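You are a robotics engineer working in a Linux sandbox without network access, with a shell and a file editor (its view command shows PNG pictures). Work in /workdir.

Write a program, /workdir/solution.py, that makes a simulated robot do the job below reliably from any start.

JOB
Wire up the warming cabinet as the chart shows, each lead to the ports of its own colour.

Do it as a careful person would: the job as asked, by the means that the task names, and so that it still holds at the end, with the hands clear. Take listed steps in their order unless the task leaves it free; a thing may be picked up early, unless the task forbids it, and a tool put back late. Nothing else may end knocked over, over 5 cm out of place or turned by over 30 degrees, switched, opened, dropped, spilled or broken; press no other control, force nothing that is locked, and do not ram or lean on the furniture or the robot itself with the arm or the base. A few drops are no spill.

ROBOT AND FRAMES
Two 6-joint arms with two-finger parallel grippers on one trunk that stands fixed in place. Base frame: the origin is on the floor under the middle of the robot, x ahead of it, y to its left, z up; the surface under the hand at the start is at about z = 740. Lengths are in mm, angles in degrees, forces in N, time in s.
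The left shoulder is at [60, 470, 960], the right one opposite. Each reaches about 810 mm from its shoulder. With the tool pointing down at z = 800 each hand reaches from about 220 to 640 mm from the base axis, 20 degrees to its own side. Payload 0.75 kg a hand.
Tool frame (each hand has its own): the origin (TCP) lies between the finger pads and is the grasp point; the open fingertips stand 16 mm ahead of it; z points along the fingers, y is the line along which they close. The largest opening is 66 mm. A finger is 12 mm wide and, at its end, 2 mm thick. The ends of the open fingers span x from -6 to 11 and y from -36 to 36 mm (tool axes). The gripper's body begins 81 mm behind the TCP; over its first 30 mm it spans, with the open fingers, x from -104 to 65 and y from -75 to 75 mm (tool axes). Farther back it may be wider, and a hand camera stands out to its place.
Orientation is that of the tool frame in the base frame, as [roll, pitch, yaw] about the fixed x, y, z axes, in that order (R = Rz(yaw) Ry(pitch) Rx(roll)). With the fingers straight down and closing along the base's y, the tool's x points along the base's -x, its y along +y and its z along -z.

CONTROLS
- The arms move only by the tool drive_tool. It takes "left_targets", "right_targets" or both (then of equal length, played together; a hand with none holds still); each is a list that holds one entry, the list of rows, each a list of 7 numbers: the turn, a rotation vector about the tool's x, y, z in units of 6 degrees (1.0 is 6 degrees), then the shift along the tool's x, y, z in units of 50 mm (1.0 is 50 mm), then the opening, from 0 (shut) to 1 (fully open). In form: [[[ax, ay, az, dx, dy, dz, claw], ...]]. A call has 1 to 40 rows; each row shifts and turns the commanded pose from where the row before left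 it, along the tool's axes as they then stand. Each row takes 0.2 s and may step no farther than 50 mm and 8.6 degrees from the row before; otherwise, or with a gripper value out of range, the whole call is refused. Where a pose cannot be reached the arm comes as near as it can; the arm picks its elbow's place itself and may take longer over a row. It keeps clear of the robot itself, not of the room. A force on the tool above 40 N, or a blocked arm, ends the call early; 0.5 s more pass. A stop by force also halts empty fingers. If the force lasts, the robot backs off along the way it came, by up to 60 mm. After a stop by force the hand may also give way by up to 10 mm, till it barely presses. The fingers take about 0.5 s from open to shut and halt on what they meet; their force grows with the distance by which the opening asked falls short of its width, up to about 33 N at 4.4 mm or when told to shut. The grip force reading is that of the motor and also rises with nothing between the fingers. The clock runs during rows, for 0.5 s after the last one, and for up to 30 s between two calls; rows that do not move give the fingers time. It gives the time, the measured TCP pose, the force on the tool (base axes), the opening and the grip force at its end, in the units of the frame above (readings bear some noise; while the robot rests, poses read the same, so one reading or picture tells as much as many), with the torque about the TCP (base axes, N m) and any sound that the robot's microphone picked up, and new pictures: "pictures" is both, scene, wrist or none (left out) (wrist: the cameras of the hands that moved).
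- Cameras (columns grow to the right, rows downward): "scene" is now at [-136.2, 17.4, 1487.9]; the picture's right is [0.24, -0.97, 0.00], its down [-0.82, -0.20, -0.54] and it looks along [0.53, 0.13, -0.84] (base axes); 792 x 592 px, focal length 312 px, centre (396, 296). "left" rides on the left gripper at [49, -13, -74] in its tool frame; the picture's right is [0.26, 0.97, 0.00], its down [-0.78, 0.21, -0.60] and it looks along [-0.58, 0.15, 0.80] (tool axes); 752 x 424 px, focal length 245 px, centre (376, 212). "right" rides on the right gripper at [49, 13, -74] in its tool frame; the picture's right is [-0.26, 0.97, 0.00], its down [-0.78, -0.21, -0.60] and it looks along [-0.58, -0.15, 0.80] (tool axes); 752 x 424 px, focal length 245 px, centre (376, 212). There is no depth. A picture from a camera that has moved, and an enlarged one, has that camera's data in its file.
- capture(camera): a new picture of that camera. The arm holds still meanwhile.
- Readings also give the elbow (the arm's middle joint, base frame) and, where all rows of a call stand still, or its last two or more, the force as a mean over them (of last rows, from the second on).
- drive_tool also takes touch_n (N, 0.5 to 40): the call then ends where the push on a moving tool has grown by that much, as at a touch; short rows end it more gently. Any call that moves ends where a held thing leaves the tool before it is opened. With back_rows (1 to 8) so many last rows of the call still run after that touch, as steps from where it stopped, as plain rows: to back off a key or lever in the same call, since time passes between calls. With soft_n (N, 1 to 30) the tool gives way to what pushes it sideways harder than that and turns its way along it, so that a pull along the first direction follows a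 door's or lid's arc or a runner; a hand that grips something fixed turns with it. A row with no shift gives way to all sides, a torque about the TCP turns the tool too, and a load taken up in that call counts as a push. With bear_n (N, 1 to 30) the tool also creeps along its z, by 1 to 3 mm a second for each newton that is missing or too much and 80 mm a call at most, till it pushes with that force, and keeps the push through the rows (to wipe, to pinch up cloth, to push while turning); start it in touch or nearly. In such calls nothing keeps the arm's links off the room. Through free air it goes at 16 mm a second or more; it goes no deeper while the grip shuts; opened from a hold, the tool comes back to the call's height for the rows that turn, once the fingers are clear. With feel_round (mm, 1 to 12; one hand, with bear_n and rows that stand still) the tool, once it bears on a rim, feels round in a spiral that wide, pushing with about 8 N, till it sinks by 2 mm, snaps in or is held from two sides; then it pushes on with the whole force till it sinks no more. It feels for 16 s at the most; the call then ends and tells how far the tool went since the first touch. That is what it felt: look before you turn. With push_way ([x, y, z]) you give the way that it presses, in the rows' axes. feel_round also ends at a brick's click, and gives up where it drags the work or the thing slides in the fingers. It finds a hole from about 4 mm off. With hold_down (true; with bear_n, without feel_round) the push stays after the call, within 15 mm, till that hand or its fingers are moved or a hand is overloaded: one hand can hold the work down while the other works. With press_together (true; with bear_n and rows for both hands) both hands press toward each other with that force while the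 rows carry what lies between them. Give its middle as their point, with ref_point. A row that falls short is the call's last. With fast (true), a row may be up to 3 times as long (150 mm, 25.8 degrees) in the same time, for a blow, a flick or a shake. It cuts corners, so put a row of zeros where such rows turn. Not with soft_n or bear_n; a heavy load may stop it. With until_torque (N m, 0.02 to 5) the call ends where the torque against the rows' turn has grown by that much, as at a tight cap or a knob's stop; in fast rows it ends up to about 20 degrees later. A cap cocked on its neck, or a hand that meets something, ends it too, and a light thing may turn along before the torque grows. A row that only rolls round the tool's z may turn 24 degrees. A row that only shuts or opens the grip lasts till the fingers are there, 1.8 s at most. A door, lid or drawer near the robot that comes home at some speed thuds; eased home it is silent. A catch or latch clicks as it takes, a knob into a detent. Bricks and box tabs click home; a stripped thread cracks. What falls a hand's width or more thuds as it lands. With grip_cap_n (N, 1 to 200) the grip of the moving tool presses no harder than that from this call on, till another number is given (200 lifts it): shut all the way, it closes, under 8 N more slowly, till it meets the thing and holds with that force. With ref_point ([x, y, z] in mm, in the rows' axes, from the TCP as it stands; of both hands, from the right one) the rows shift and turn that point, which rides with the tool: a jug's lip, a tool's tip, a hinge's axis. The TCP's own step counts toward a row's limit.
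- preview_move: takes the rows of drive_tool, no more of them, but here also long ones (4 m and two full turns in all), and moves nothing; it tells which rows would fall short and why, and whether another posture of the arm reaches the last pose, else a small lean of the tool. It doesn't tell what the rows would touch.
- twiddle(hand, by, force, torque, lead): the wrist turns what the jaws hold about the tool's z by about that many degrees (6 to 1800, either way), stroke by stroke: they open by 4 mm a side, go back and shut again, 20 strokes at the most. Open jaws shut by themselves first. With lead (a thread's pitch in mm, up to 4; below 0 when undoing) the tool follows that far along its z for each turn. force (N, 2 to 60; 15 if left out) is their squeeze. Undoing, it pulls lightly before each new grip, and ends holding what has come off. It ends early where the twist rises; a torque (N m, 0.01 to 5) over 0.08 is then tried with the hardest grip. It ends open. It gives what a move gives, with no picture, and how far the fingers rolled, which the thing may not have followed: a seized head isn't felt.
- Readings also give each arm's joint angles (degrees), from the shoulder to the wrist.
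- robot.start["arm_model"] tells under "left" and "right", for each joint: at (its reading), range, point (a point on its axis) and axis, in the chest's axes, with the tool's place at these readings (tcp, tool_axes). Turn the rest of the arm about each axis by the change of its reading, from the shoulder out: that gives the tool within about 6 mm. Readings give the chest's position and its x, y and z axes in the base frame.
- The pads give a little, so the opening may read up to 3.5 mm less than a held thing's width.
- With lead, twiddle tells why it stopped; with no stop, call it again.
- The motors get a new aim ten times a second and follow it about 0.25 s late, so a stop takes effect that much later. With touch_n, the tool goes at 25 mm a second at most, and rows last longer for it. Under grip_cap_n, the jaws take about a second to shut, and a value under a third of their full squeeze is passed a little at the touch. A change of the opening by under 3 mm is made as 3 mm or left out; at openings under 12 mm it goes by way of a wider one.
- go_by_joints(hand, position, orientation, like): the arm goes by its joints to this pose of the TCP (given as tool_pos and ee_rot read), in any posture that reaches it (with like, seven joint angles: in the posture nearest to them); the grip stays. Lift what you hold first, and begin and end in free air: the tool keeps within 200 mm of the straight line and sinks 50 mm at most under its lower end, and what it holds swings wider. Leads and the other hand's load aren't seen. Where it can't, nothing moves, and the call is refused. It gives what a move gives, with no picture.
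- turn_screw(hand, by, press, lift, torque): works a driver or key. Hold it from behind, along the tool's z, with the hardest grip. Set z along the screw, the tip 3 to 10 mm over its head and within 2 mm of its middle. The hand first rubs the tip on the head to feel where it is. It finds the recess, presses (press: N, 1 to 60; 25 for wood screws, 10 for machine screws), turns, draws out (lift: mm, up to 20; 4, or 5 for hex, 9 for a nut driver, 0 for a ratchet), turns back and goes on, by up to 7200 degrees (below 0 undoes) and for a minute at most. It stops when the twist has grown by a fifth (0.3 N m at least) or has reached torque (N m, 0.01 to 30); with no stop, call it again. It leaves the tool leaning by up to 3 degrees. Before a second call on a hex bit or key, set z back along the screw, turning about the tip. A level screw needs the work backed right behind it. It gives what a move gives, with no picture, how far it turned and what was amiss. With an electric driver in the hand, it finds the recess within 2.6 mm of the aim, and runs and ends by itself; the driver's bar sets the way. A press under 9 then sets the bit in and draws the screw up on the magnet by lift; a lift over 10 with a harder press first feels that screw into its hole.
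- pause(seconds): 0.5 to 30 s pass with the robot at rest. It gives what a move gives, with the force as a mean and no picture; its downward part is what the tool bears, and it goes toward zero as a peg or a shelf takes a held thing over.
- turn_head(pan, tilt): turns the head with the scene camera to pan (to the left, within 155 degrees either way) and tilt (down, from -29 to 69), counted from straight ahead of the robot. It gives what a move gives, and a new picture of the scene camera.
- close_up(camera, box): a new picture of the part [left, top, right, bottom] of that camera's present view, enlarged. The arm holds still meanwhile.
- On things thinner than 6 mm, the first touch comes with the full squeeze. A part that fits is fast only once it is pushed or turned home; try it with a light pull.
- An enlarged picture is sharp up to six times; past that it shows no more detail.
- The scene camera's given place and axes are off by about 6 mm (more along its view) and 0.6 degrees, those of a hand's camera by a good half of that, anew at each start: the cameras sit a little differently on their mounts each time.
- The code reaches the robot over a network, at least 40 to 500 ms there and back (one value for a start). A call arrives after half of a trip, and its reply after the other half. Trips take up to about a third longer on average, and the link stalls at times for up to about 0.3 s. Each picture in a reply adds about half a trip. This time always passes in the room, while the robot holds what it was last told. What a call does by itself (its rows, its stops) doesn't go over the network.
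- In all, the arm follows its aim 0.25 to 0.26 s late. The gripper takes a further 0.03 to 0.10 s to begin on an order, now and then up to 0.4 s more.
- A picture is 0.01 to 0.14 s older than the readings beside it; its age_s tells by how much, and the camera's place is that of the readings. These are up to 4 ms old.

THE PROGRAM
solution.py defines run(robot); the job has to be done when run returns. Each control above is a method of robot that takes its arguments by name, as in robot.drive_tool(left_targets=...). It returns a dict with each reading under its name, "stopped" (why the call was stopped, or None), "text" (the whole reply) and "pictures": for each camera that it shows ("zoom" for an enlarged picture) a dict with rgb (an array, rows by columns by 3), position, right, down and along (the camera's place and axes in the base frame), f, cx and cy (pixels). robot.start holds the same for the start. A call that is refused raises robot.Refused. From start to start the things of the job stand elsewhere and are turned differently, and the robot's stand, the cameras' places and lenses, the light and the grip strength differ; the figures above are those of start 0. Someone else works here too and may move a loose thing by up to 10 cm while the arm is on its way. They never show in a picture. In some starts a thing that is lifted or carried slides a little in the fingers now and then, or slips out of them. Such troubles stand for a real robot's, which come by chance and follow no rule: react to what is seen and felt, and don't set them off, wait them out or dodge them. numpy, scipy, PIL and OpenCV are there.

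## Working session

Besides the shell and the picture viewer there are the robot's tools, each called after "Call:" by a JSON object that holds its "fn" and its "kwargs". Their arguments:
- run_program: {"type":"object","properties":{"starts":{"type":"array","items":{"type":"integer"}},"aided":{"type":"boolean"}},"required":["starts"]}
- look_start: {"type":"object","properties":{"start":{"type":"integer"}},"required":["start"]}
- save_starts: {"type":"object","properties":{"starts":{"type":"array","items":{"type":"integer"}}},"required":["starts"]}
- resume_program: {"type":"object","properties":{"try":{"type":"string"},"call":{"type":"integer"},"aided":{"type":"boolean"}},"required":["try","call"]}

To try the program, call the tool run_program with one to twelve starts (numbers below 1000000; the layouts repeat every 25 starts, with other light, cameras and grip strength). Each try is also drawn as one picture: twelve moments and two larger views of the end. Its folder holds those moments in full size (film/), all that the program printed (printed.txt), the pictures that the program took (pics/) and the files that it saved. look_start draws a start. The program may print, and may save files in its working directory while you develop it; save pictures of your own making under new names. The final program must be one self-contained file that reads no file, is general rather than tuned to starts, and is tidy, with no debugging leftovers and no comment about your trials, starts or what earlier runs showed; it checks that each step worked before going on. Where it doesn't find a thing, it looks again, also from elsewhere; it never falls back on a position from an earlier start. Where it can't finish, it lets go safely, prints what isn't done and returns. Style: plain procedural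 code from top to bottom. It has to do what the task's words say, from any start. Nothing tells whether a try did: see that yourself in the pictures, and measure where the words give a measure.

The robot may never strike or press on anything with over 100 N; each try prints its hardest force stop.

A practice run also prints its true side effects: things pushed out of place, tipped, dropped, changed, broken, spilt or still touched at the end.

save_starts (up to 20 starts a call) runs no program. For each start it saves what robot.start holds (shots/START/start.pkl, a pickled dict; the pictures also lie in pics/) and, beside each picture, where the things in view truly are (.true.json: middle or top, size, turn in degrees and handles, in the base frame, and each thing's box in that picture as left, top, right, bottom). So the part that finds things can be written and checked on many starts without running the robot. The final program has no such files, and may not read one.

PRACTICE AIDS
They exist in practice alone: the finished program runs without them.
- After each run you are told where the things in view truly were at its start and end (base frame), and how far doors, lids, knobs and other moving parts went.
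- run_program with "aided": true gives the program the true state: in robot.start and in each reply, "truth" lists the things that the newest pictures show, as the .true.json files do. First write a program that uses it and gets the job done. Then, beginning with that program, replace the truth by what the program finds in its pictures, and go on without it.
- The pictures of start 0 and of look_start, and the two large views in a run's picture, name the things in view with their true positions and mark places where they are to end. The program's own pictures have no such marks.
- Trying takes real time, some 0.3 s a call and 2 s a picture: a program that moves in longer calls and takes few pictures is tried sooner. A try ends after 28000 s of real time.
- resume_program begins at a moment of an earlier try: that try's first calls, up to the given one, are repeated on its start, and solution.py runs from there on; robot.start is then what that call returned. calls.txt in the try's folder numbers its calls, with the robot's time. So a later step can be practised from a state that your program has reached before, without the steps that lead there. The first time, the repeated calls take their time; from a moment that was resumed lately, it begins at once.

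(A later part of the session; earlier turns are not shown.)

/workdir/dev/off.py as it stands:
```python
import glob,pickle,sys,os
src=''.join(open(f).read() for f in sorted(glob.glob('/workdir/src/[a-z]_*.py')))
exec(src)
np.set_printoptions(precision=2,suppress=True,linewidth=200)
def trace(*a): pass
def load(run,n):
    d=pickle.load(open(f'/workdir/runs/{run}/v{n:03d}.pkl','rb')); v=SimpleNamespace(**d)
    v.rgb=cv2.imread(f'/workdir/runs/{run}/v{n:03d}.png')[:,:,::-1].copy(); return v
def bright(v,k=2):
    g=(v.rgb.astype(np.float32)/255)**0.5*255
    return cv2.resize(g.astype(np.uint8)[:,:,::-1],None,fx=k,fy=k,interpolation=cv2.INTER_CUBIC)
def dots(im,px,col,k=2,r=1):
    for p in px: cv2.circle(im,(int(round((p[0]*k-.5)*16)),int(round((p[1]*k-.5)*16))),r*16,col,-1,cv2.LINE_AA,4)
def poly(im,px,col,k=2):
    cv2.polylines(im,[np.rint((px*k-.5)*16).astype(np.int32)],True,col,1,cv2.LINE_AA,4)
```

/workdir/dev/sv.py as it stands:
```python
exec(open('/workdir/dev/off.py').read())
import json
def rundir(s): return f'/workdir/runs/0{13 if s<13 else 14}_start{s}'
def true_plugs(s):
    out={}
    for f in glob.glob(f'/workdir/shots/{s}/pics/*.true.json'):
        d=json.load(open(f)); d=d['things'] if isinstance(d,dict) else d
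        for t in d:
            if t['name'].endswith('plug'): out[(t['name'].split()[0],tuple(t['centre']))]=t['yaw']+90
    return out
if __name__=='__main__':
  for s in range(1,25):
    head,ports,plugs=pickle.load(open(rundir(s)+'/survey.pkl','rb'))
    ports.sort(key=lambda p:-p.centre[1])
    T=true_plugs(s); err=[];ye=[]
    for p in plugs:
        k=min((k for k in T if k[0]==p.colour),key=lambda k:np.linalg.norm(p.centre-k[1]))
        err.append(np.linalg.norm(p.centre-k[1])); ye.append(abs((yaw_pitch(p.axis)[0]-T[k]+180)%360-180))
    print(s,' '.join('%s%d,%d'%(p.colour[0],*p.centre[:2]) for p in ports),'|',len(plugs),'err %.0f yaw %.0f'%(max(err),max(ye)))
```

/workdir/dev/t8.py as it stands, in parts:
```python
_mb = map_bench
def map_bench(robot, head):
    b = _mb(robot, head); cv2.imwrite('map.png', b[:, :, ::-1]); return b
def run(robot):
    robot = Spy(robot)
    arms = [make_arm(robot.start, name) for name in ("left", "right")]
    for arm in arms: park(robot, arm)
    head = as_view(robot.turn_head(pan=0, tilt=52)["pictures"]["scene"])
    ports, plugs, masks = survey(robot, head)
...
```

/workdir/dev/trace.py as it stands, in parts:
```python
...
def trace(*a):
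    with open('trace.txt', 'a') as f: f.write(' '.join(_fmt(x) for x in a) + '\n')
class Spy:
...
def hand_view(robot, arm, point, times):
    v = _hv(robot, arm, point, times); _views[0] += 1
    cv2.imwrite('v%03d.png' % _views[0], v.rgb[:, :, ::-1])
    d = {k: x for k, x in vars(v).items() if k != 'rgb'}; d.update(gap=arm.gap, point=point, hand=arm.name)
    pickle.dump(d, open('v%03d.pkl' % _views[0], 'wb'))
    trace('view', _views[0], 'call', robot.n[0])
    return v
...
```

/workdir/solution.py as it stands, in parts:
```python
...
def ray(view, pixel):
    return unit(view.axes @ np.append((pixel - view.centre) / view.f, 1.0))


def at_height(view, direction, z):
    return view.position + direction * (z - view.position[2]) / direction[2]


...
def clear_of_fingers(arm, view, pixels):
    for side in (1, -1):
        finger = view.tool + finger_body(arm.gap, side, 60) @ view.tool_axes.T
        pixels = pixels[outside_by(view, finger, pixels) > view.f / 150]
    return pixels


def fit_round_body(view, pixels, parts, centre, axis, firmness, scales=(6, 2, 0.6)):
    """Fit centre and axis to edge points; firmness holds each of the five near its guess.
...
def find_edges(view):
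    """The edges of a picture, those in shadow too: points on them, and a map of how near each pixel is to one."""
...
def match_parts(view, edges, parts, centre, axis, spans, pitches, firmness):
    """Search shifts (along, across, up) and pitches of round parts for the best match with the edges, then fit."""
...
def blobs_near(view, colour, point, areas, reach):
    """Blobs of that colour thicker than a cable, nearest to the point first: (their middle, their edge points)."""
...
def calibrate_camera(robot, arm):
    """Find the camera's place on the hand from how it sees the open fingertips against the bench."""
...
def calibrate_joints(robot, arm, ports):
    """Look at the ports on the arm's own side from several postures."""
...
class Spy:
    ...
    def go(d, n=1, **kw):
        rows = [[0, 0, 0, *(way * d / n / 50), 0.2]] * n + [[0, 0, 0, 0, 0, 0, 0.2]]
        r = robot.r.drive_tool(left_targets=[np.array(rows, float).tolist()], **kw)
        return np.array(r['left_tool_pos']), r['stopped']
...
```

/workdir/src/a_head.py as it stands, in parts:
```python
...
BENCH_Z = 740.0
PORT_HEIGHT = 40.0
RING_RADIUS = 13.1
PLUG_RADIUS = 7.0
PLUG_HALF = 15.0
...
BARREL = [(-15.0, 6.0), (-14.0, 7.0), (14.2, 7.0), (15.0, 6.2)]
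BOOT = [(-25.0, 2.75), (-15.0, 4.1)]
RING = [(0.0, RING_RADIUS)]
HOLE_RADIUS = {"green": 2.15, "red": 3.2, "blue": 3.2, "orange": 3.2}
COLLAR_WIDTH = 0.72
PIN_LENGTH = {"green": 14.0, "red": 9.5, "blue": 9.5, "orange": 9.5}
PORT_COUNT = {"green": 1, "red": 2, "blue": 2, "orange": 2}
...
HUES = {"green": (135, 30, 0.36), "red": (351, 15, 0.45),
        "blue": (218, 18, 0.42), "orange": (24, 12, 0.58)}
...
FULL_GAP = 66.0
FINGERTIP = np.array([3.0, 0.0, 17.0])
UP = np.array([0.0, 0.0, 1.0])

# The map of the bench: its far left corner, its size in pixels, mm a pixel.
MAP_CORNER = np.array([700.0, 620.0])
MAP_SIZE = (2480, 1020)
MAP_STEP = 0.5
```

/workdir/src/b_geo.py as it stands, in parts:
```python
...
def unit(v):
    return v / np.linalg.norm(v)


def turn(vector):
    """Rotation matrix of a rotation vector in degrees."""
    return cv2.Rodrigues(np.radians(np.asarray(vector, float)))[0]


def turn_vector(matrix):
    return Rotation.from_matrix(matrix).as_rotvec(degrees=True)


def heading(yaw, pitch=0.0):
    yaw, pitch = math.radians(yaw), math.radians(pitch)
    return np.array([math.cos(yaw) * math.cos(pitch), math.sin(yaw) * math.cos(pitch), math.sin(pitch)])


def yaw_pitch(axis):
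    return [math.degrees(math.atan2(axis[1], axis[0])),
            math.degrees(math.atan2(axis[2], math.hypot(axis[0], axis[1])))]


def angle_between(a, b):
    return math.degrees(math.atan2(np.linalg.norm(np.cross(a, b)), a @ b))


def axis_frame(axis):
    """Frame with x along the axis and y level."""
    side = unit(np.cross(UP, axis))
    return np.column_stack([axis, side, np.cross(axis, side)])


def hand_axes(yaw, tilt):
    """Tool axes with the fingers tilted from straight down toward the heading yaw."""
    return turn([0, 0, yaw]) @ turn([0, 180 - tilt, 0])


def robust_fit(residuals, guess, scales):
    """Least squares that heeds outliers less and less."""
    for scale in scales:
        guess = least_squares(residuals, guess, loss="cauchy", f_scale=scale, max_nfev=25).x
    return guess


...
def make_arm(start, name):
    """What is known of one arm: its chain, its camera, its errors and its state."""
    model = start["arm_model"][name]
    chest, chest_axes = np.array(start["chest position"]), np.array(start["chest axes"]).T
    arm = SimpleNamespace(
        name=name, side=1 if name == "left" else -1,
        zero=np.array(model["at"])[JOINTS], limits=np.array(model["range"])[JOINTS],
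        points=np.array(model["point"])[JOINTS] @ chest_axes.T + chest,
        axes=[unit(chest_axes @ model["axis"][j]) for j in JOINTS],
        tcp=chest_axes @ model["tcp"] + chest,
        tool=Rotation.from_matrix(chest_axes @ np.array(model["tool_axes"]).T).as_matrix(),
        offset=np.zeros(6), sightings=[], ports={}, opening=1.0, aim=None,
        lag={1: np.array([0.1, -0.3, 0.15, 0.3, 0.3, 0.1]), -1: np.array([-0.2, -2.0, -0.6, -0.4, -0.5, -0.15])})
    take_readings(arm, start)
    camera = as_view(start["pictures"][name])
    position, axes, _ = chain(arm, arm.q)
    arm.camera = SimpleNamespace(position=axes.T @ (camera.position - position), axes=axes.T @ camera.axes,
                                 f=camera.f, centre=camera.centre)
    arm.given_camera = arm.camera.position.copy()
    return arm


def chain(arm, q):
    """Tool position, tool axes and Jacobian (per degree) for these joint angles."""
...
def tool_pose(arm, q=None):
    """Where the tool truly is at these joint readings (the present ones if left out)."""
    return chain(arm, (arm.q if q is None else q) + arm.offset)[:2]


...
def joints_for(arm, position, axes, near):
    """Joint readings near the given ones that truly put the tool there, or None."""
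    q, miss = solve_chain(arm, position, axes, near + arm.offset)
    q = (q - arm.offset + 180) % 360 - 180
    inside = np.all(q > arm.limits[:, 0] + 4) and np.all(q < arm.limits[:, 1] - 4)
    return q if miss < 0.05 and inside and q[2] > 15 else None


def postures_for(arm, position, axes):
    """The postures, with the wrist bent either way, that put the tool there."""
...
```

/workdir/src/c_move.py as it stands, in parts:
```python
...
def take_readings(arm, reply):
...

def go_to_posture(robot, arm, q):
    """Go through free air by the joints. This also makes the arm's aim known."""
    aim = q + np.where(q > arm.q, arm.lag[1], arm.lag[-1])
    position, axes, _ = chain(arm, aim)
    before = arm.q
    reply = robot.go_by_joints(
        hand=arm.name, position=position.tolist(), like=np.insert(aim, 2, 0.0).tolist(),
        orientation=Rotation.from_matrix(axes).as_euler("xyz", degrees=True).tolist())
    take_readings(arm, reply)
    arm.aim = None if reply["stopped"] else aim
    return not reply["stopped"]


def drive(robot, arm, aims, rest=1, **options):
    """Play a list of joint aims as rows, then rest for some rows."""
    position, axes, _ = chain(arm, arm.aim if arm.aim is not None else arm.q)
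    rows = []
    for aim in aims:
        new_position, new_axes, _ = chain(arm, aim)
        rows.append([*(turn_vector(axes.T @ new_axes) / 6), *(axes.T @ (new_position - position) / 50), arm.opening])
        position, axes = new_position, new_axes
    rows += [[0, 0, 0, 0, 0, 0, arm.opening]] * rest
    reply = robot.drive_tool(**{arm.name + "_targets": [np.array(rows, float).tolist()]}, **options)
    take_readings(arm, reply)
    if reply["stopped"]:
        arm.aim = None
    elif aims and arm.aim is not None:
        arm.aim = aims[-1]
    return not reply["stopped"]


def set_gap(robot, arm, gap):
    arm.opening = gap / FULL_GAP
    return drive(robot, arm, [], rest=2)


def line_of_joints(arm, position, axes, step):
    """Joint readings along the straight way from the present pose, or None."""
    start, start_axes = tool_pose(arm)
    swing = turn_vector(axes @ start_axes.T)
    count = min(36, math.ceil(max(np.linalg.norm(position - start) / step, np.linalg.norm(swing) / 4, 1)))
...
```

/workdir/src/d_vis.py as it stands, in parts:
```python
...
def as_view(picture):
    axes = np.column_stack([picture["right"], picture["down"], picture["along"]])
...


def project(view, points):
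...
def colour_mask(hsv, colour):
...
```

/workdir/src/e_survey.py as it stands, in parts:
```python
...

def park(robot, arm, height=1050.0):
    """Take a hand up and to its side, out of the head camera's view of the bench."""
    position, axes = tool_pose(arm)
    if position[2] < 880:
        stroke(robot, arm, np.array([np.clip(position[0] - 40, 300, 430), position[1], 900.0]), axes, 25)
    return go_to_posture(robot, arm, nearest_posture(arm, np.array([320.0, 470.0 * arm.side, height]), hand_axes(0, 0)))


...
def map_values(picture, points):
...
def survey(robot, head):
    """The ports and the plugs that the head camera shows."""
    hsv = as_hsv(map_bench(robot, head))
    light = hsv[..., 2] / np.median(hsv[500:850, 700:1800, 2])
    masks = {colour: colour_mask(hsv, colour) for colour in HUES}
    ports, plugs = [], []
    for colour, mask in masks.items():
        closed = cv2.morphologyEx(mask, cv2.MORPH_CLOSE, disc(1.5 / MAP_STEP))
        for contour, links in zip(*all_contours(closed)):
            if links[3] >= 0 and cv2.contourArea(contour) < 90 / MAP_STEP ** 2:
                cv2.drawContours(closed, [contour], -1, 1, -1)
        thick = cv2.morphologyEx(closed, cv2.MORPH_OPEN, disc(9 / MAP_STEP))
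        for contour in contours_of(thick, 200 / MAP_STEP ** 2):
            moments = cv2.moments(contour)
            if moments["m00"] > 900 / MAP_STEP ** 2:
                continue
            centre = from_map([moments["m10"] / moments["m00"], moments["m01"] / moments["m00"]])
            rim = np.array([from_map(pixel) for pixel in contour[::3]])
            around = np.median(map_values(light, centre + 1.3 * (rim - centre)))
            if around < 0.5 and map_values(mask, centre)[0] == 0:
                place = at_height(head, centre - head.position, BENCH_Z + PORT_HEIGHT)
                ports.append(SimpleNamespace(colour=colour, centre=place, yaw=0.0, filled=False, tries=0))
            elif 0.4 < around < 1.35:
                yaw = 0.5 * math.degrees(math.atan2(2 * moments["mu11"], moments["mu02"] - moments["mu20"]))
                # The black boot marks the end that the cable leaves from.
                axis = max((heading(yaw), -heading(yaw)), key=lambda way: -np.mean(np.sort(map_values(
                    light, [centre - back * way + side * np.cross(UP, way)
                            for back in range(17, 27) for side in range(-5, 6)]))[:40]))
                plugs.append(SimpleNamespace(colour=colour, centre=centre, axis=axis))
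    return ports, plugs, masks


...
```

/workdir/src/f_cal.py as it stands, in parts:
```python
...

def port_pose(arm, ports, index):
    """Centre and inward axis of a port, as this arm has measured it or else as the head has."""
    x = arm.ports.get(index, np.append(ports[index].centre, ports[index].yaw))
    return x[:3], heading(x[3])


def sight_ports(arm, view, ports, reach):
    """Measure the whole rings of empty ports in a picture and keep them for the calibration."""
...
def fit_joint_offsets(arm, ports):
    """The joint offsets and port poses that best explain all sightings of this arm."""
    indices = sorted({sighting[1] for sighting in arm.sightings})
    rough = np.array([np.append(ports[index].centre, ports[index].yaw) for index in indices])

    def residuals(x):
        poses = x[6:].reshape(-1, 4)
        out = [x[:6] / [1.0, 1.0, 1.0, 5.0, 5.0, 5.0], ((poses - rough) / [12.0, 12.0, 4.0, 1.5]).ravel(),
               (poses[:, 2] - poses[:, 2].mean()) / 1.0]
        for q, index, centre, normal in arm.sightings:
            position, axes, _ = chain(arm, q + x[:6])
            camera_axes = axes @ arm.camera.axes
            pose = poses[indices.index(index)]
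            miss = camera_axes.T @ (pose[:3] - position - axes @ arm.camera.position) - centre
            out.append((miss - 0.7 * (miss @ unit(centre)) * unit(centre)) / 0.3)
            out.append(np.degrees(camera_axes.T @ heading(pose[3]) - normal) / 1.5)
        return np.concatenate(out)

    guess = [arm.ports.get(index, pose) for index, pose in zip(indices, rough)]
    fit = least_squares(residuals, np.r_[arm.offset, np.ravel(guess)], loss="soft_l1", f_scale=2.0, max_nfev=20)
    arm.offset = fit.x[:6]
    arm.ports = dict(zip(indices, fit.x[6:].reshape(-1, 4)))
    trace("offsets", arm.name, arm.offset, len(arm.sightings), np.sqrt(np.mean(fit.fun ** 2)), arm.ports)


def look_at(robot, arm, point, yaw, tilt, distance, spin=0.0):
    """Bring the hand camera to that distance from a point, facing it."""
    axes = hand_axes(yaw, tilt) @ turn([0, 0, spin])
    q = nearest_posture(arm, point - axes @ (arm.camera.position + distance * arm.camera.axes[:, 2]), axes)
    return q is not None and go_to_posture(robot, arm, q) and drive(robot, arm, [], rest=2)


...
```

```bash
cd /workdir && python - <<'E'
import re
def sub(f,a,b):
    s=open(f).read(); assert a in s,(f,a); open(f,'w').write(s.replace(a,b,1))
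sub('src/a_head.py','''PORT_HEIGHT = 40.0
''','''BOX_TOP = 886.0
PORT_HEIGHT = 40.0
''')
sub('src/a_head.py','''FINGERTIP = np.array([3.0, 0.0, 17.0])
''','''NARROW_GAP = 26.0
STIFFNESS = np.array([2.6, 4.0, 4.0, 3.0, 4.0, 3.0])  # N m a degree
PLATFORM_X = 166.0
PLATFORM_Z = 870.0
FINGERTIP = np.array([3.0, 0.0, 17.0])
HAND_CORNERS = np.array([[x, side * y, z] for side in (1, -1) for x, y, z in (
    (-30, 55, -53), (-30, 78, -70), (-55, 25, -90), (-72, 25, -90), (-88, 25, -90), (-104, 25, -90),
    (25, 78, -95), (65, 25, -111))], float)
''')
sub('src/a_head.py','''UP = np.array([0.0, 0.0, 1.0])
''','''UP = np.array([0.0, 0.0, 1.0])

# Heights over a lying plug for the hand, and depths of the pin in the port.
ARRIVE_HEIGHT = 125.0
HOVER_HEIGHT = 60.0
CARRY_HEIGHT = 56.0
CARRY_DEPTH = -30.0
LOOK_DEPTH = -15.0
''')
sub('src/b_geo.py',"opening=1.0, aim=None,","opening=1.0,")
sub('src/b_geo.py',"    take_readings(arm, start)\n","    take_readings(arm, start)\n    arm.aim = arm.q\n")
s=open('src/c_move.py').read()
i=s.index('def go_to_posture')
s=s[:i]+'''def go_to_posture(robot, arm, q):
    """Go through free air by the joints."""
    if q is None:
        return False
    aim = q + np.where(q > arm.q, arm.lag[1], arm.lag[-1])
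    position, axes, _ = chain(arm, aim)
    try:
        reply = robot.go_by_joints(
            hand=arm.name, position=position.tolist(), like=np.insert(aim, 2, 0.0).tolist(),
            orientation=Rotation.from_matrix(axes).as_euler("xyz", degrees=True).tolist())
    except robot.Refused:
        return False
    take_readings(arm, reply)
    arm.aim = arm.q if reply["stopped"] else aim
    return not reply["stopped"]


def drive(robot, arm, aims, rest=1):
    """Play a list of joint aims as rows, then rest for some rows."""
    position, axes, _ = chain(arm, arm.aim)
    rows = []
    for aim in aims:
        new_position, new_axes, _ = chain(arm, aim)
        rows.append([*(turn_vector(axes.T @ new_axes) / 6), *(axes.T @ (new_position - position) / 50), arm.opening])
        position, axes = new_position, new_axes
    rows += [[0, 0, 0, 0, 0, 0, arm.opening]] * rest
    try:
        reply = robot.drive_tool(**{arm.name + "_targets": [np.array(rows, float).tolist()]})
    except robot.Refused:
        return False
    take_readings(arm, reply)
    arm.aim = arm.q if reply["stopped"] else [arm.aim, *aims][-1]
    return not reply["stopped"]


def set_gap(robot, arm, gap):
    arm.opening = gap / FULL_GAP
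    return drive(robot, arm, [], rest=2)


def relax(robot, arm):
    """Take back any push: aim each joint at the middle of the play that its friction leaves."""
    aim = arm.q + (arm.lag[1] + arm.lag[-1]) / 2
    return drive(robot, arm, [arm.aim + share * (aim - arm.aim) for share in (0.34, 0.67, 1.0)])


def line_of_joints(arm, q, position, axes, step):
    """Joint readings along the straight way from q to a pose, or None."""
    start, start_axes = tool_pose(arm, q)
    swing = turn_vector(axes @ start_axes.T)
    count = min(38, math.ceil(max(np.linalg.norm(position - start) / step, np.linalg.norm(swing) / 4, 1)))
    path = [q]
    for share in np.arange(1, count + 1) / count:
        path.append(joints_for(arm, start + share * (position - start), turn(share * swing) @ start_axes, path[-1]))
        if path[-1] is None or np.abs(path[-1] - path[-2]).max() > 90:
            return None
    return path[1:]


def stroke(robot, arm, position, axes, step=10.0, learn=0.4):
    """Move in a straight line, aiming past each joint's goal by the lag that its friction causes."""
    path = line_of_joints(arm, arm.q, position, axes, step)
    if path is None:
        return False
    travel = path[-1] - arm.q
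    moving = np.abs(travel) > [0.02, 0.02, 0.02, 0.08, 0.05, 0.15]
    lag = np.where(moving, np.where(travel > 0, arm.lag[1], arm.lag[-1]), arm.aim - path[-1])
    if not drive(robot, arm, [q + lag for q in path]):
        return False
    for way in (1, -1):
        arm.lag[way] += (moving & (travel * way > 0)) * learn * np.clip(path[-1] - arm.q, -1, 1)
    return True


def misses_by(arm, position, axes, point):
    """The way from where a point of the tool is to where this pose would have it."""
    at, at_axes = tool_pose(arm)
    return position + axes @ point - at - at_axes @ point


def settle(robot, arm, position, axes, point, tolerance, tries=6):
    """Move to a pose and correct it till that point of the tool is within the tolerance."""
    for _ in range(tries):
        if not stroke(robot, arm, position, axes):
            return False
        trace("settle", misses_by(arm, position, axes, point))
        if np.all(np.abs(misses_by(arm, position, axes, point)) < tolerance):
            return True
    return False
'''
open('src/c_move.py','w').write(s)

# survey
s=open('src/e_survey.py').read()
s=s.replace('''    if position[2] < 880:
        stroke(robot, arm, np.array([np.clip(position[0] - 40, 300, 430), position[1], 900.0]), axes, 25)
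''','''    if position[2] < 870:
        stroke(robot, arm, np.array([max(position[0] - 45, min(position[0], 310)), position[1], 890.0]), axes, 20)
''').replace("def park(robot, arm, height=1050.0):","def park(robot, arm):").replace("470.0 * arm.side, height]","470.0 * arm.side, 1050.0]")
s=s.replace('''    masks = {colour: colour_mask(hsv, colour) for colour in HUES}
''','''    masks = {colour: colour_mask(hsv, colour) for colour in HUES}
    coloured = sum(masks.values())
''').replace("yaw=0.0, filled=False, tries=0))","filled=False, tries=0))")
s=s.replace('''                plugs.append(SimpleNamespace(colour=colour, centre=centre, axis=axis))
    return ports, plugs, masks
''','''                beside = [centre + along * axis + side * out * np.cross(UP, axis)
                          for along in range(-10, 15) for out in range(11, 21) for side in (1, -1)]
                plugs.append(SimpleNamespace(colour=colour, centre=centre, axis=axis,
                                             clutter=map_values(coloured, beside).mean()))
    return sorted(ports, key=lambda port: -port.centre[1]), plugs
''')
open('src/e_survey.py','w').write(s)

s=open('src/f_cal.py').read()
s=s.replace('''def port_pose(arm, ports, index):
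    """Centre and inward axis of a port, as this arm has measured it or else as the head has."""
    x = arm.ports.get(index, np.append(ports[index].centre, ports[index].yaw))
    return x[:3], heading(x[3])
''','''def from_head(arm, ports, point):
    """A place seen by the head, corrected by how the arm has measured the nearest port."""
    index = min(arm.ports, key=lambda index: np.linalg.norm(ports[index].centre - point), default=None)
    return point if index is None else point + arm.ports[index][:3] - ports[index].centre


def port_pose(arm, ports, index):
    """Centre and inward axis of a port, as this arm has measured it or else as the head has."""
    if index in arm.ports:
        return arm.ports[index][:3], heading(arm.ports[index][3])
    return from_head(arm, ports, ports[index].centre), heading(0)
''').replace("np.append(ports[index].centre, ports[index].yaw) for","np.append(ports[index].centre, 0.0) for")
s=s.replace("    return q is not None and go_to_posture(robot, arm, q) and","    return go_to_posture(robot, arm, q) and")
s=s.rstrip('\n')+'''


def measure_port(robot, arm, ports, index):
    """Make sure that this arm has seen a port for itself."""
    for yaw, tilt in ((-15, 25), (-35, 25), (10, 15)):
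        centre = port_pose(arm, ports, index)[0]
        if index not in arm.ports and look_at(robot, arm, centre, yaw * arm.side, tilt, 215.0):
            if sight_ports(arm, hand_view(robot, arm, centre, 2.5), ports, 25.0):
                fit_joint_offsets(arm, ports)
    return index in arm.ports


'''
open('src/f_cal.py','w').write(s)
E
rm src/g_pick.py
cat > src/g_plan.py <<'E'
# ---------------------------------------------------------------- planning

def grasp_pose(centre, axis, tilt):
    """Tool pose with the fingertips on both sides of a plug's barrel, just clear of a bench under it."""
    axes = hand_axes(yaw_pitch(axis)[0], tilt)
    tip_over_bench = 0.8 + 5 * abs(math.sin(math.radians(tilt)))
    grip = FINGERTIP - [0, 0, (PLUG_RADIUS - tip_over_bench) / math.cos(math.radians(tilt))]
    return centre + 3.0 * axis - axes @ grip, axes


def in_tool(colour, centre, axis, position, axes):
    """A plug's centre, axis and tip in the axes of the tool that holds it."""
    centre, axis = axes.T @ (centre - position), axes.T @ axis
    return SimpleNamespace(colour=colour, centre=centre, axis=axis,
                           tip=centre + (PLUG_HALF + PIN_LENGTH[colour]) * axis)


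def holding_pose(held, target, depth, rise=0.0):
    """Tool pose that lays the held plug along the target's axis, with its tip that deep past the target."""
    across = unit(np.array([0.0, 1.0, 0.0]) - held.axis[1] * held.axis)
    frame = np.column_stack([held.axis, across, np.cross(held.axis, across)])
    axes = turn(target.roll * target.axis) @ axis_frame(target.axis) @ frame.T
    return target.centre + depth * target.axis + rise * UP - axes @ held.tip, axes


def way_to_port(held, target):
    return [holding_pose(held, target, CARRY_DEPTH, CARRY_HEIGHT + PLUG_RADIUS - PORT_HEIGHT),
            holding_pose(held, target, CARRY_DEPTH), holding_pose(held, target, PIN_LENGTH[held.colour])]


def way_to_bench(held, target):
    return [holding_pose(held, target, 0.0, CARRY_HEIGHT), holding_pose(held, target, 0.0, 1.5)]


def clear_of_boxes(poses, face):
    corners = np.vstack([position + HAND_CORNERS @ axes.T for position, axes in poses])
    return np.all((corners[:, 0] < face - 7) | (corners[:, 2] > BOX_TOP))


def strain(arm, q, poses):
    """How awkward the straight ways from q through the poses are; infinite where the arm can't follow."""
    path = [q]
    for pose in poses:
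        line = line_of_joints(arm, path[-1], *pose, 30.0)
        if line is None:
            return math.inf
        path += line
        position, axes, _ = chain(arm, path[-1])
        corners = position + HAND_CORNERS @ axes.T
        if np.any((corners[:, 0] < PLATFORM_X) & (corners[:, 2] < PLATFORM_Z)):
            return math.inf
    wrist, elbow = np.abs(np.array(path)[:, [4, 2]]).min(0)
    return math.inf if wrist < 6 else max(0.0, 20 - wrist) ** 2 / 25 + max(0.0, 80 - elbow) / 12


def plan_carry(arm, plug, centre, axis, face, way, grips):
    """The easiest grip and posture with which an arm takes a plug along a way to a place, or None."""
    best = None
    for effort, tilt, roll in sorted(grips):
        if best and effort >= best.cost:
            break
        position, axes = grasp_pose(plug.centre, plug.axis, tilt)
        target = SimpleNamespace(centre=centre, axis=axis, roll=roll)
        poses = [(position + height * UP, axes) for height in (0.0, CARRY_HEIGHT)]
        poses += way(in_tool(plug.colour, plug.centre, plug.axis, position, axes), target)
        if clear_of_boxes(poses, face):
            for q in postures_for(arm, position + ARRIVE_HEIGHT * UP, axes):
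                cost = effort + strain(arm, q, poses) + np.abs(q[[3, 5]]).max() / 200
                if cost < (best.cost if best else math.inf):
                    best = SimpleNamespace(cost=cost, arm=arm, q=q, tilt=tilt, target=target, face=face, way=way)
    return best


def as_seen_by(arm, ports, plug):
    return SimpleNamespace(colour=plug.colour, centre=from_head(arm, ports, plug.centre), axis=plug.axis)


def plan_job(arms, ports, plug, index):
    """Plan to take a plug to its port, or else to lay it where it is easier to take."""
    for way, grips in ((way_to_port, PORT_GRIPS), (way_to_bench, BENCH_GRIPS)):
        plans = []
        for arm in arms:
            centre, axis = port_pose(arm, ports, index)
            place = centre if way is way_to_port else centre - 60 * axis - (PORT_HEIGHT - PLUG_RADIUS) * UP
            plans.append(plan_carry(arm, as_seen_by(arm, ports, plug), place, axis, centre[0], way, grips))
        if any(plans):
            return min(filter(None, plans), key=lambda plan: plan.cost)
    return None


def pair_up(ports, plugs):
    """Loose plugs with the empty ports of their colour, matched so that no lead crosses itself."""
    pairs = []
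    for colour in HUES:
        empty = [index for index, port in enumerate(ports) if port.colour == colour and not port.filled]
        loose = sorted((plug for plug in plugs if plug.colour == colour), key=lambda plug: -plug.centre[1])
        if len(loose) == len(empty):
            pairs += zip(loose, empty)
        elif empty:
            pairs += [(plug, min(empty, key=lambda index: np.linalg.norm(ports[index].centre - plug.centre)))
                      for plug in loose]
    return pairs


def awkwardness(ports, plugs, plug, index):
    """Low for a plug that lies free and that will not hang over another once it is plugged in."""
    port = ports[index]
    offsets = [port.centre - other.centre for other in plugs if other is not plug]
    covers = sum(max(0.0, 1 - abs(y) / 60) * np.clip((170 - x) / 100, 0, 1.5) for x, y, _ in offsets)
    return covers + 8 * plug.clutter + (port.centre[0] - plug.centre[0]) / 500 + port.tries


E
python - <<'E'
s=open('/workdir/src/a_head.py').read()
s=s.replace('''LOOK_DEPTH = -15.0
''','''LOOK_DEPTH = -15.0
# Ways to hold a plug: how unwelcome each is, the hand's tilt, and its roll round the plug at the end.
PORT_GRIPS = [(abs(tilt - 30) / 6 + abs(roll) / 15, tilt, roll)
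              for tilt in (25, 30, 35, 40, 45) for roll in (0, 15, -15, 30, -30)]
BENCH_GRIPS = [(abs(tilt - 10) / 10, tilt, 0) for tilt in (-10, 0, 10, 20, 30, 40, 50)]
''')
open('/workdir/src/a_head.py','w').write(s)
E
cat > /tmp/g.py <<'E'
__name__='x'
exec(open('/workdir/dev/sv.py').read())
import time
for s in range(1,25):
    st=pickle.load(open(f'shots/{s}/start.pkl','rb')); arms=[make_arm(st,n) for n in ('left','right')]
    head,ports,plugs=pickle.load(open(rundir(s)+'/survey.pkl','rb'))
    im=cv2.imread(rundir(s)+'/map.png')[:,:,::-1].copy(); map_bench=lambda r,h: im
    ports,plugs=survey(None,head); face=np.median([p.centre[0] for p in ports])
    plugs=[p for p in plugs if p.centre[0]<face-8]
    out=[];t0=time.time()
    while plugs:
        plug,i=min(pair_up(ports,plugs),key=lambda pr:awkwardness(ports,plugs,*pr))
        aw=awkwardness(ports,plugs,plug,i)
        pl=plan_job(arms,ports,plug,i)
        out.append('%s%d(%.1f)'%(plug.colour[0],i,aw)+(':NONE' if not pl else '%s%s%d/%d c%.0f'%('' if pl.way is way_to_port else '!!',pl.arm.name[0].upper(),pl.tilt,pl.target.roll,pl.cost)))
        plugs=[p for p in plugs if p is not plug]; ports[i].filled=True
    print(s,'  '.join(out),'%.0fs'%(time.time()-t0))
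E
python /tmp/g.py
```

```text
1 r0(0.1)L45/0 c6  b3(0.2)L30/0 c0  g4(0.2)L30/0 c2  o2(0.3)L30/0 c0  r1(0.3)L40/0 c3  o5(0.7)R30/0 c0  b6(2.1)R30/0 c0 3s
2 b6(0.1)R35/0 c3  g4(0.1)R30/0 c1  r0(0.2)L30/0 c1  r1(0.2)L30/0 c0  o5(0.2)R30/0 c0  b3(0.3)L30/0 c1  o2(0.2)L30/0 c0 3s
3 r0(0.2)L40/0 c3  g4(0.2)L30/-15 c2  o2(0.3)L30/0 c0  r1(0.1)L30/0 c0  b6(0.5)R30/0 c1  o5(0.2)R30/0 c1  b3(0.7)L30/0 c1 3s
4 g4(0.1)R30/0 c2  b6(0.2)R45/0 c4  r0(0.2)L30/0 c0  o2(0.3)L30/0 c1  r1(0.2)L30/0 c0  b3(0.3)R30/15 c2  o5(0.3)R30/0 c0 3s
5 r0(0.1)L35/0 c3  g4(0.2)L30/-15 c2  b3(0.2)L30/0 c1  o2(0.2)L30/0 c0  r1(0.1)L30/0 c0  o5(0.3)R30/0 c0  b6(0.3)R30/0 c0 3s
6 r0(0.1)!!L50/0 c9  g4(0.1)R30/0 c0  b3(0.1)R30/0 c1  o2(0.2)R30/0 c2  r1(0.2)L30/-15 c2  o5(0.5)R45/0 c3  b6(0.2)R30/-15 c2 3s
7 g4(0.1)L30/0 c2  b3(0.1)L30/0 c1  o2(0.1)L30/0 c0  r1(0.1)L30/0 c0  r0(0.2)L30/15 c1  b6(0.7)R30/0 c0  o5(0.1)R30/0 c0 2s
8 g4(0.1)L30/-15 c3  o5(0.1)R35/0 c2  r0(0.2)L30/0 c1  o2(0.2)L30/0 c1  b3(0.3)L30/-15 c2  r1(0.1)L30/0 c0  b6(0.3)R30/0 c1 3s
9 g4(0.1)L30/-15 c2  b3(0.3)L30/0 c1  o2(0.2)L30/0 c0  r1(0.0)L40/0 c2  r0(0.1)L35/15 c3  b6(0.4)R30/0 c0  o5(0.2)R40/0 c3 3s
10 g4(0.1)R30/0 c1  b3(0.1)L30/0 c1  r0(0.2)L45/0 c5  b6(0.3)R30/0 c1  o5(0.1)R30/0 c0  o2(0.3)L30/0 c0  r1(0.3)L30/0 c0 3s
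11 r0(0.1)L30/0 c0  g4(0.2)R30/0 c1  b3(0.1)L30/0 c1  o2(0.1)L30/0 c0  r1(0.1)L30/0 c0  o5(0.3)R30/0 c0  b6(0.2)R30/0 c1 2s
12 g4(0.1)R30/0 c1  b3(0.1)L35/-15 c4  o5(0.2)R45/0 c9  r1(0.2)L30/0 c1  b6(0.3)R30/-15 c1  r0(0.3)L30/0 c0  o2(1.2)L30/-15 c2 3s
13 g4(0.2)R30/0 c1  b3(0.1)L30/-15 c3  r0(0.2)L45/0 c6  o2(0.2)L30/-15 c2  b6(0.3)R30/-15 c1  r1(0.3)L30/0 c1  o5(0.3)R30/0 c1 4s
14 r0(0.1)L35/0 c1  g4(0.2)R30/0 c0  b3(0.1)R30/0 c2  o2(0.1)L30/-15 c1  r1(0.2)L30/0 c0  o5(1.0)R35/0 c2  b6(0.1)R30/-15 c1 2s
15 g4(0.1)L30/0 c2  b3(0.2)L30/0 c1  o2(0.1)L30/0 c0  r1(0.1)L30/0 c0  r0(0.2)L30/15 c1  o5(0.3)R30/0 c0  b6(0.2)R30/0 c0 3s
16 r0(0.1)L45/0 c5  g4(0.1)L30/0 c1  b3(0.2)L30/0 c0  o2(0.2)L30/0 c0  r1(0.0)L40/0 c2  o5(0.2)R30/0 c0  b6(0.3)R30/0 c1 2s
17 g4(0.2)R30/0 c0  b3(0.1)R30/0 c1  o2(0.2)R30/0 c1  r0(0.2)L30/0 c0  r1(0.2)L30/0 c1  o5(0.5)R40/0 c3  b6(0.3)R30/-15 c1 3s
18 g4(0.1)R30/0 c2  b3(0.1)L30/0 c1  o2(0.1)L30/0 c0  r1(0.1)L30/0 c0  r0(0.2)L35/0 c1  o5(0.6)R30/0 c0  b6(0.2)R30/0 c1 3s
19 g4(0.1)R30/0 c0  b3(0.3)R30/0 c0  o2(0.1)R30/0 c1  r1(0.2)L30/-15 c1  r0(0.3)L30/0 c1  b6(0.3)R45/0 c7  o5(0.2)R45/0 c6 3s
20 g4(0.1)R30/0 c0  b3(0.1)L30/-15 c3  o2(0.1)L35/-15 c2  r1(0.1)L35/0 c1  r0(0.0)L45/0 c4  o5(0.1)R30/0 c1  b6(0.6)R30/-15 c1 2s
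21 r0(0.1)L45/0 c7  g4(0.1)R30/0 c3  b3(0.1)L30/-15 c2  b6(0.2)R30/0 c1  o5(0.3)R30/0 c0  r1(0.5)L30/0 c1  o2(0.6)L30/0 c1 3s
22 g4(0.2)R30/0 c2  b3(0.2)L30/-15 c2  r0(0.2)L35/0 c2  b6(0.3)R30/0 c1  o5(0.1)R45/0 c4  r1(0.4)L30/0 c0  o2(1.8)L30/0 c1 3s
23 g4(0.1)R30/0 c0  b3(0.1)R30/0 c0  r0(0.2)L30/0 c0  o2(0.3)R30/0 c0  r1(0.1)L30/0 c1  b6(0.6)R40/0 c2  o5(0.1)R45/0 c6 2s
24 g4(0.1)R30/0 c0  b3(0.2)R30/0 c2  o2(0.2)L30/-15 c2  r1(0.1)L30/0 c1  r0(0.3)L30/0 c1  o5(0.4)R30/0 c1  b6(0.3)R30/-15 c1 3s
```

```bash
cd /workdir && cat > /tmp/h.py <<'E'
__name__='x'
exec(open('/workdir/dev/sv.py').read())
s=18
head,ports,plugs=pickle.load(open(rundir(s)+'/survey.pkl','rb'))
face=np.median([p.centre[0] for p in ports])
Y,Z=np.meshgrid(np.arange(380,-420,-.45),np.arange(920,730,-.45))
out=np.zeros((*Y.shape,3),np.uint8)
for f in sorted(glob.glob(rundir(s)+'/pics/*zoom*.json')):
    c=json.load(open(f)); c['rgb']=cv2.imread(f[:-5]+'.png'); v=as_view(c)
    p=project(v,np.stack([np.full_like(Y,face),Y,Z],-1).reshape(-1,3)).reshape(*Y.shape,2).astype(np.float32)
    cv2.remap(v.rgb,p[...,0],p[...,1],cv2.INTER_LINEAR,dst=out,borderMode=cv2.BORDER_TRANSPARENT)
for z in range(740,920,20): cv2.line(out,(0,int((920-z)/.45)),(out.shape[1],int((920-z)/.45)),(0,0,255),1); cv2.putText(out,str(z),(0,int((920-z)/.45)),0,.5,(0,0,255))
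for y in range(-400,380,50): cv2.putText(out,'|'+str(y),(int((380-y)/.45),415),0,.5,(0,0,255))
cv2.imwrite('/tmp/m.png',out)
E
python /tmp/h.py
```

```text
(no output)
```

View /tmp/m.png

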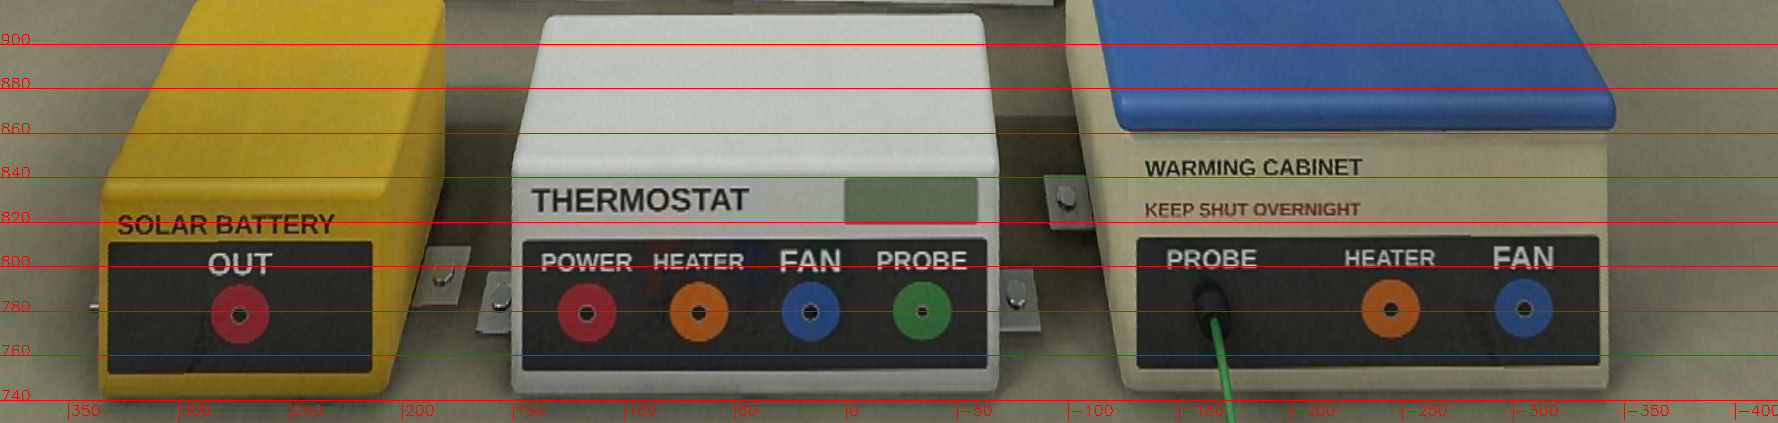

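```bash
cd /workdir && python - <<'E'
def sub(f,a,b):
    s=open(f).read(); assert a in s,(f,a); open(f,'w').write(s.replace(a,b))
sub('src/a_head.py','BOX_TOP = 886.0\n','BOX_TOP = 852.0\nCABINET_TOP = 878.0\n')
sub('src/g_plan.py','''def clear_of_boxes(poses, face):
    corners = np.vstack([position + HAND_CORNERS @ axes.T for position, axes in poses])
    return np.all((corners[:, 0] < face - 7) | (corners[:, 2] > BOX_TOP))
''','''def clear_of_boxes(poses, face):
    """The face is a point on the boxes' front, where the taller cabinet begins."""
    x, y, z = np.vstack([position + HAND_CORNERS @ axes.T for position, axes in poses]).T
    return np.all((x < face[0] - 7) | (z > np.where(y < face[1], CABINET_TOP, BOX_TOP)))
''')
sub('src/g_plan.py','''            plans.append(plan_carry(arm, as_seen_by(arm, ports, plug), place, axis, centre[0], way, grips))
''','''            face = (centre[0], next(port.centre[1] for port in ports if port.colour == "green") - 70)
            plans.append(plan_carry(arm, as_seen_by(arm, ports, plug), place, axis, face, way, grips))
''')
sub('src/g_plan.py',"target=target, face=face, way=way)","target=target, face=face, way=way,\n                                           grips=grips)")
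E
cat > src/h_hand.py <<'E'
# --------------------------------------------------------- handling a plug

def measure_lying_plug(robot, arm, plug):
    """The plug that lies near the expected place, as the hand camera measures it, or None."""
    view = hand_view(robot, arm, plug.centre, 2.8)
    for middle, pixels in blobs_near(view, plug.colour, plug.centre, (220, 900), 35.0):
        pixels = clear_of_fingers(arm, view, pixels)
        if len(pixels) < 30:
            continue
        guess = at_height(view, ray(view, middle), plug.centre[2])
        centre, axis, _ = fit_round_body(view, pixels, [BARREL], guess, plug.axis, [0.01, 0.01, 0.05, 0.02, 0.3])
        centre, axis, agreeing = match_parts(view, find_edges(view), [BARREL, BOOT], centre, axis,
                                             [span(1, 0.5), [0.0], span(1, 0.25)], span(6, 2), [0.02] * 5)
        trace("lying", centre, yaw_pitch(axis), agreeing, "expected", plug.centre)
        if agreeing > 90 and abs(centre[2] - plug.centre[2]) < 15 and angle_between(axis, plug.axis) < 35:
            return SimpleNamespace(colour=plug.colour, centre=centre, axis=axis)
    return None


def holds_plug(arm):
    return arm.opening == 0 and 10.5 < arm.gap < 14.5


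def grasp(robot, arm, plug, tilt):
    """Come down on a plug and close the fingers. Gives its place in the tool, or None."""
    position, axes = grasp_pose(plug.centre, plug.axis, tilt)
    set_gap(robot, arm, NARROW_GAP)
    if not (settle(robot, arm, position + 18 * UP, axes, FINGERTIP, 2.0)
            and settle(robot, arm, position, axes, FINGERTIP, [2.0, 2.0, 1.3])):
        return None
    set_gap(robot, arm, 0.0)
    trace("grasp", arm.gap, arm.force)
    if not holds_plug(arm):
        return None
    held = in_tool(plug.colour, plug.centre, plug.axis, *tool_pose(arm))
    return in_tool(plug.colour, held.centre * [1, 0, 1], unit(held.axis * [1, 0, 1]), np.zeros(3), np.eye(3))


def look_at_held(robot, arm, held, target=None):
    """Measure how the plug sits in the fingers; None if it isn't there. Also measures a target port ahead."""
    if not holds_plug(arm):
        return None
    position, axes = tool_pose(arm)
    view = hand_view(robot, arm, position + axes @ (held.centre + 14 * held.axis), 3.0)
    edges = find_edges(view)
    centre, axis, agreeing = match_parts(
        view, edges, [BARREL, BOOT], view.tool + view.tool_axes @ held.centre, view.tool_axes @ held.axis,
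        [span(8, 1), span(0.3, 0.3), span(5, 0.4)], span(24, 2), [0.02] * 5)
    trace("held", view.tool_axes.T @ (centre - view.tool), yaw_pitch(-view.tool_axes.T @ axis), agreeing)
    if agreeing < 95:
        return None
    if target:
        hole = HOLE_RADIUS[held.colour]
        at, _, agreeing = match_parts(view, edges, [RING, [(0.0, hole)], [(0.0, hole + COLLAR_WIDTH)]], target.centre,
                                      target.axis, [span(6, 1), span(6, 0.3), span(6, 0.3)], [0.0], [0.05] * 3 + [3, 3])
        trace("port", at, at - target.centre, agreeing)
        if agreeing > 90:
            target.centre = at
    return in_tool(held.colour, centre, axis, view.tool, view.tool_axes)


def let_go(robot, arm):
    """Open the fingers without a push left in the arm, and lift them clear."""
    relax(robot, arm)
    set_gap(robot, arm, NARROW_GAP)
    position, axes = tool_pose(arm)
    stroke(robot, arm, position + 30 * UP - 20 * axes[:, 2], axes, 8.0)
    set_gap(robot, arm, FULL_GAP)


def put_down(robot, arm, plug_height):
    """Draw back from the boxes, lower what the fingers hold to the bench and let go."""
    position, axes = tool_pose(arm)
    position[0] = max(position[0] - 35, min(position[0], 310.0))
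    stroke(robot, arm, position, axes, 5.0)
    position[2] = plug_height - PLUG_RADIUS + 5 - (axes @ FINGERTIP)[2]
    stroke(robot, arm, position, axes, 5.0)
    let_go(robot, arm)


def take_plug(robot, plan, plug):
    """Measure a plug from above, take it and lift it. Gives its place in the tool, or None."""
    arm = plan.arm
    position, axes = grasp_pose(plug.centre, plug.axis, plan.tilt)
    if not (go_to_posture(robot, arm, plan.q) and set_gap(robot, arm, FULL_GAP)
            and stroke(robot, arm, position + HOVER_HEIGHT * UP, axes, 20.0)):
        return None
    plug = measure_lying_plug(robot, arm, plug)
    if not plug:
        return None
    held = grasp(robot, arm, plug, plan.tilt)
    if not held:
        let_go(robot, arm)
        return None
    position, axes = tool_pose(arm)
    stroke(robot, arm, position + CARRY_HEIGHT * UP, axes, 8.0)
    held = look_at_held(robot, arm, held)
    if not held:
        put_down(robot, arm, plug.centre[2])
    return held


# ------------------------------------------------------------- plugging in

def tip_in_port(arm, held, target):
    """The pin's tip from the port's mouth: its depth, and how far it is off to the left and upward."""
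    position, axes = tool_pose(arm)
    return axis_frame(target.axis).T @ (position + axes @ held.tip - target.centre)


def line_up(robot, arm, held, target):
    """Bring the pin just before the hole, moving forward only so that the joints' friction stays the same."""
    for _ in range(4):
        for depth in (-9.0, -5.0, -1.5):
            if not stroke(robot, arm, *holding_pose(held, target, depth), 2.0, 0.3) or not holds_plug(arm):
                return False
            trace("line", depth, tip_in_port(arm, held, target))
        if np.linalg.norm(tip_in_port(arm, held, target)[1:]) < 1.1:
            return True
        stroke(robot, arm, *holding_pose(held, target, -14.0), 4.0, 0.3)
    return False


def push_home(robot, arm, held, target):
    """Push in short steps till the plug snaps in. The aim leans against the way that the soft arm gives."""
    aimed, push = tip_in_port(arm, held, target)[0], 0.0
    for _ in range(24):
        depth = tip_in_port(arm, held, target)[0]
        ahead = depth + 2.5
        here, there = (joints_for(arm, *holding_pose(held, target, at), arm.q) for at in (aimed, ahead))
        if here is None or there is None or push > (5.0 if depth < 1.3 else 30.0):
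            return False
        more = max(aimed - depth, -push)
        _, axes, jacobian = chain(arm, arm.q + arm.offset)
        lever = np.cross(axes @ held.tip, target.axis)
        torques = (np.degrees(jacobian[:3].T @ target.axis) + jacobian[3:].T @ lever) / 1000
        step = there - here + more * torques / STIFFNESS
        aimed, push = ahead, push + more
        moved = drive(robot, arm, [arm.aim + share * step for share in (0.5, 1.0)])
        trace("push", push, tip_in_port(arm, held, target), arm.force, arm.gap)
        if "snap" in arm.reply["text"] or "click" in arm.reply["text"]:
            return True
        if not moved or not holds_plug(arm):
            return False
    return False


def plug_in(robot, arm, held, target):
    """Take the held plug to its port and push it home. False where the fingers have to put it down again."""
    for pose in way_to_port(held, target)[:2]:
        if not stroke(robot, arm, *pose, 12.0):
            return False
    for _ in range(6):
        settle(robot, arm, *holding_pose(held, target, LOOK_DEPTH), held.tip, 2.5, 3)
        held = look_at_held(robot, arm, held, target)
        if not held or not 20 < -yaw_pitch(-held.axis)[1] < 52:
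            return False
        if line_up(robot, arm, held, target):
            if push_home(robot, arm, held, target) or (holds_plug(arm) and tip_in_port(arm, held, target)[0] > 5):
                return True
            relax(robot, arm)
        stroke(robot, arm, *holding_pose(held, target, LOOK_DEPTH - 8), 3.0, 0.0)
    return False


def measure_seat(robot, arm, colour, centre, axis):
    """How far the barrel of the plug in a port stands off the port's face, or None if no plug is seen there."""
    view = hand_view(robot, arm, centre - 12 * axis, 3.0)
    edges = find_edges(view)
    ring, _, ring_agreeing = match_parts(view, edges, [RING], centre, axis, [span(6, 1), span(6, 0.4), span(6, 0.4)],
                                         [0.0], [0.05] * 3 + [3, 3])
    middle, way, agreeing = match_parts(view, edges, [BARREL, BOOT], ring - (PLUG_HALF + 5) * axis, axis,
                                        [span(8, 0.5), span(2, 0.4), span(3, 0.4)], span(8, 4), [0.02] * 5)
    trace("seat", ring - centre, ring_agreeing, ring - middle - PLUG_HALF * way, yaw_pitch(way), agreeing)
    return (ring - middle) @ axis - PLUG_HALF if agreeing > 80 and ring_agreeing > 60 else None


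E
cat > src/i_main.py <<'E'
# ----------------------------------------------------------------- the job

def find_ports(robot):
    """Aim the head till it shows all ports. Gives its view and the ports, from left to right."""
    for pan, tilt in HEAD_AIMS:
        head = as_view(robot.turn_head(pan=pan, tilt=tilt)["pictures"]["scene"])
        ports = survey(robot, head)[0]
        if all(sum(port.colour == colour for port in ports) == count for colour, count in PORT_COUNT.items()):
            return head, ports
    return head, None


def loose_plugs(robot, head, ports):
    face = np.median([port.centre[0] for port in ports])
    return [plug for plug in survey(robot, head)[1] if plug.centre[0] < face - 8]


def move_plug(robot, arms, ports, plug, index):
    """One try at taking a plug to its port."""
    port = ports[index]
    port.tries += 1
    plan = plan_job(arms, ports, plug, index)
    if plan and index not in plan.arm.ports:
        measure_port(robot, plan.arm, ports, index)
        plan = plan_job([plan.arm], ports, plug, index)
    if not plan:
        return
    trace("PLAN", port.colour, index, plan.arm.name, plan.tilt, plan.target.roll, plan.cost, plan.q, plan.way.__name__, "call", robot.n[0])
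    arm, plug = plan.arm, as_seen_by(plan.arm, ports, plug)
    held = take_plug(robot, plan, plug)
    if not held:
        return
    if plan.way is way_to_bench:
        for pose in way_to_bench(held, plan.target):
            stroke(robot, arm, *pose, 8.0)
        let_go(robot, arm)
    elif plug_in(robot, arm, held, plan.target):
        let_go(robot, arm)
        port.filled = True
        measure_seat(robot, arm, port.colour, plan.target.centre, plan.target.axis)
    else:
        put_down(robot, arm, plug.centre[2])
    trace("RESULT", port.colour, index, port.filled)


def run(robot):
    arms = [make_arm(robot.start, name) for name in ("left", "right")]
    for arm in arms:
        calibrate_camera(robot, arm)
        park(robot, arm)
    head, ports = find_ports(robot)
    if not ports:
        print("Not done: the ports were not found.")
        return
    for arm in arms:
        calibrate_joints(robot, arm, ports)
        park(robot, arm)
    for _ in range(20):
        plugs = loose_plugs(robot, head, ports)
        pairs = pair_up(ports, plugs)
        if not pairs:
            break
        move_plug(robot, arms, ports, *min(pairs, key=lambda pair: awkwardness(ports, plugs, *pair)))
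        for arm in arms:
            park(robot, arm)
    missing = [port.colour for port in ports if not port.filled]
    print("Not done: no plug in these ports: " + ", ".join(missing) if missing else "All plugs are in.")
E
python - <<'E'
def sub(f,a,b):
    s=open(f).read(); assert a in s,(f,a); open(f,'w').write(s.replace(a,b))
sub('/workdir/src/b_geo.py','def robust_fit(','''def span(reach, step):
    return step * np.arange(-round(reach / step), round(reach / step) + 1)


def robust_fit(''')
sub('/workdir/src/a_head.py','MAP_CORNER =','HEAD_AIMS = [(0, 52), (0, 60), (12, 47), (-12, 47)]\nMAP_CORNER =')
sub('/workdir/src/e_survey.py','''    position, axes = tool_pose(arm)
    if position[2] < 870:''','''    position, axes = tool_pose(arm)
    place = np.array([320.0, 470.0 * arm.side, 1050.0])
    if np.linalg.norm(position - place) < 30:
        return True
    if position[2] < 870:''')
sub('/workdir/src/e_survey.py','np.array([320.0, 470.0 * arm.side, 1050.0]), hand_axes(0, 0)))','place, hand_axes(0, 0)))')
open('/workdir/dev/trace.py','a').write('''_mb = map_bench
_maps = [0]
def map_bench(robot, head):
    b = _mb(robot, head); _maps[0] += 1; cv2.imwrite('map%02d.jpg' % _maps[0], b[:, :, ::-1]); return b
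_run = run
def run(robot):
    _run(Spy(robot))
''')
E
echo 'cd /workdir; cat src/[a-z]_*.py dev/trace.py > solution.py' > dev/b.sh; sh dev/b.sh; python -c "import solution"
```

```text
(no output)
```

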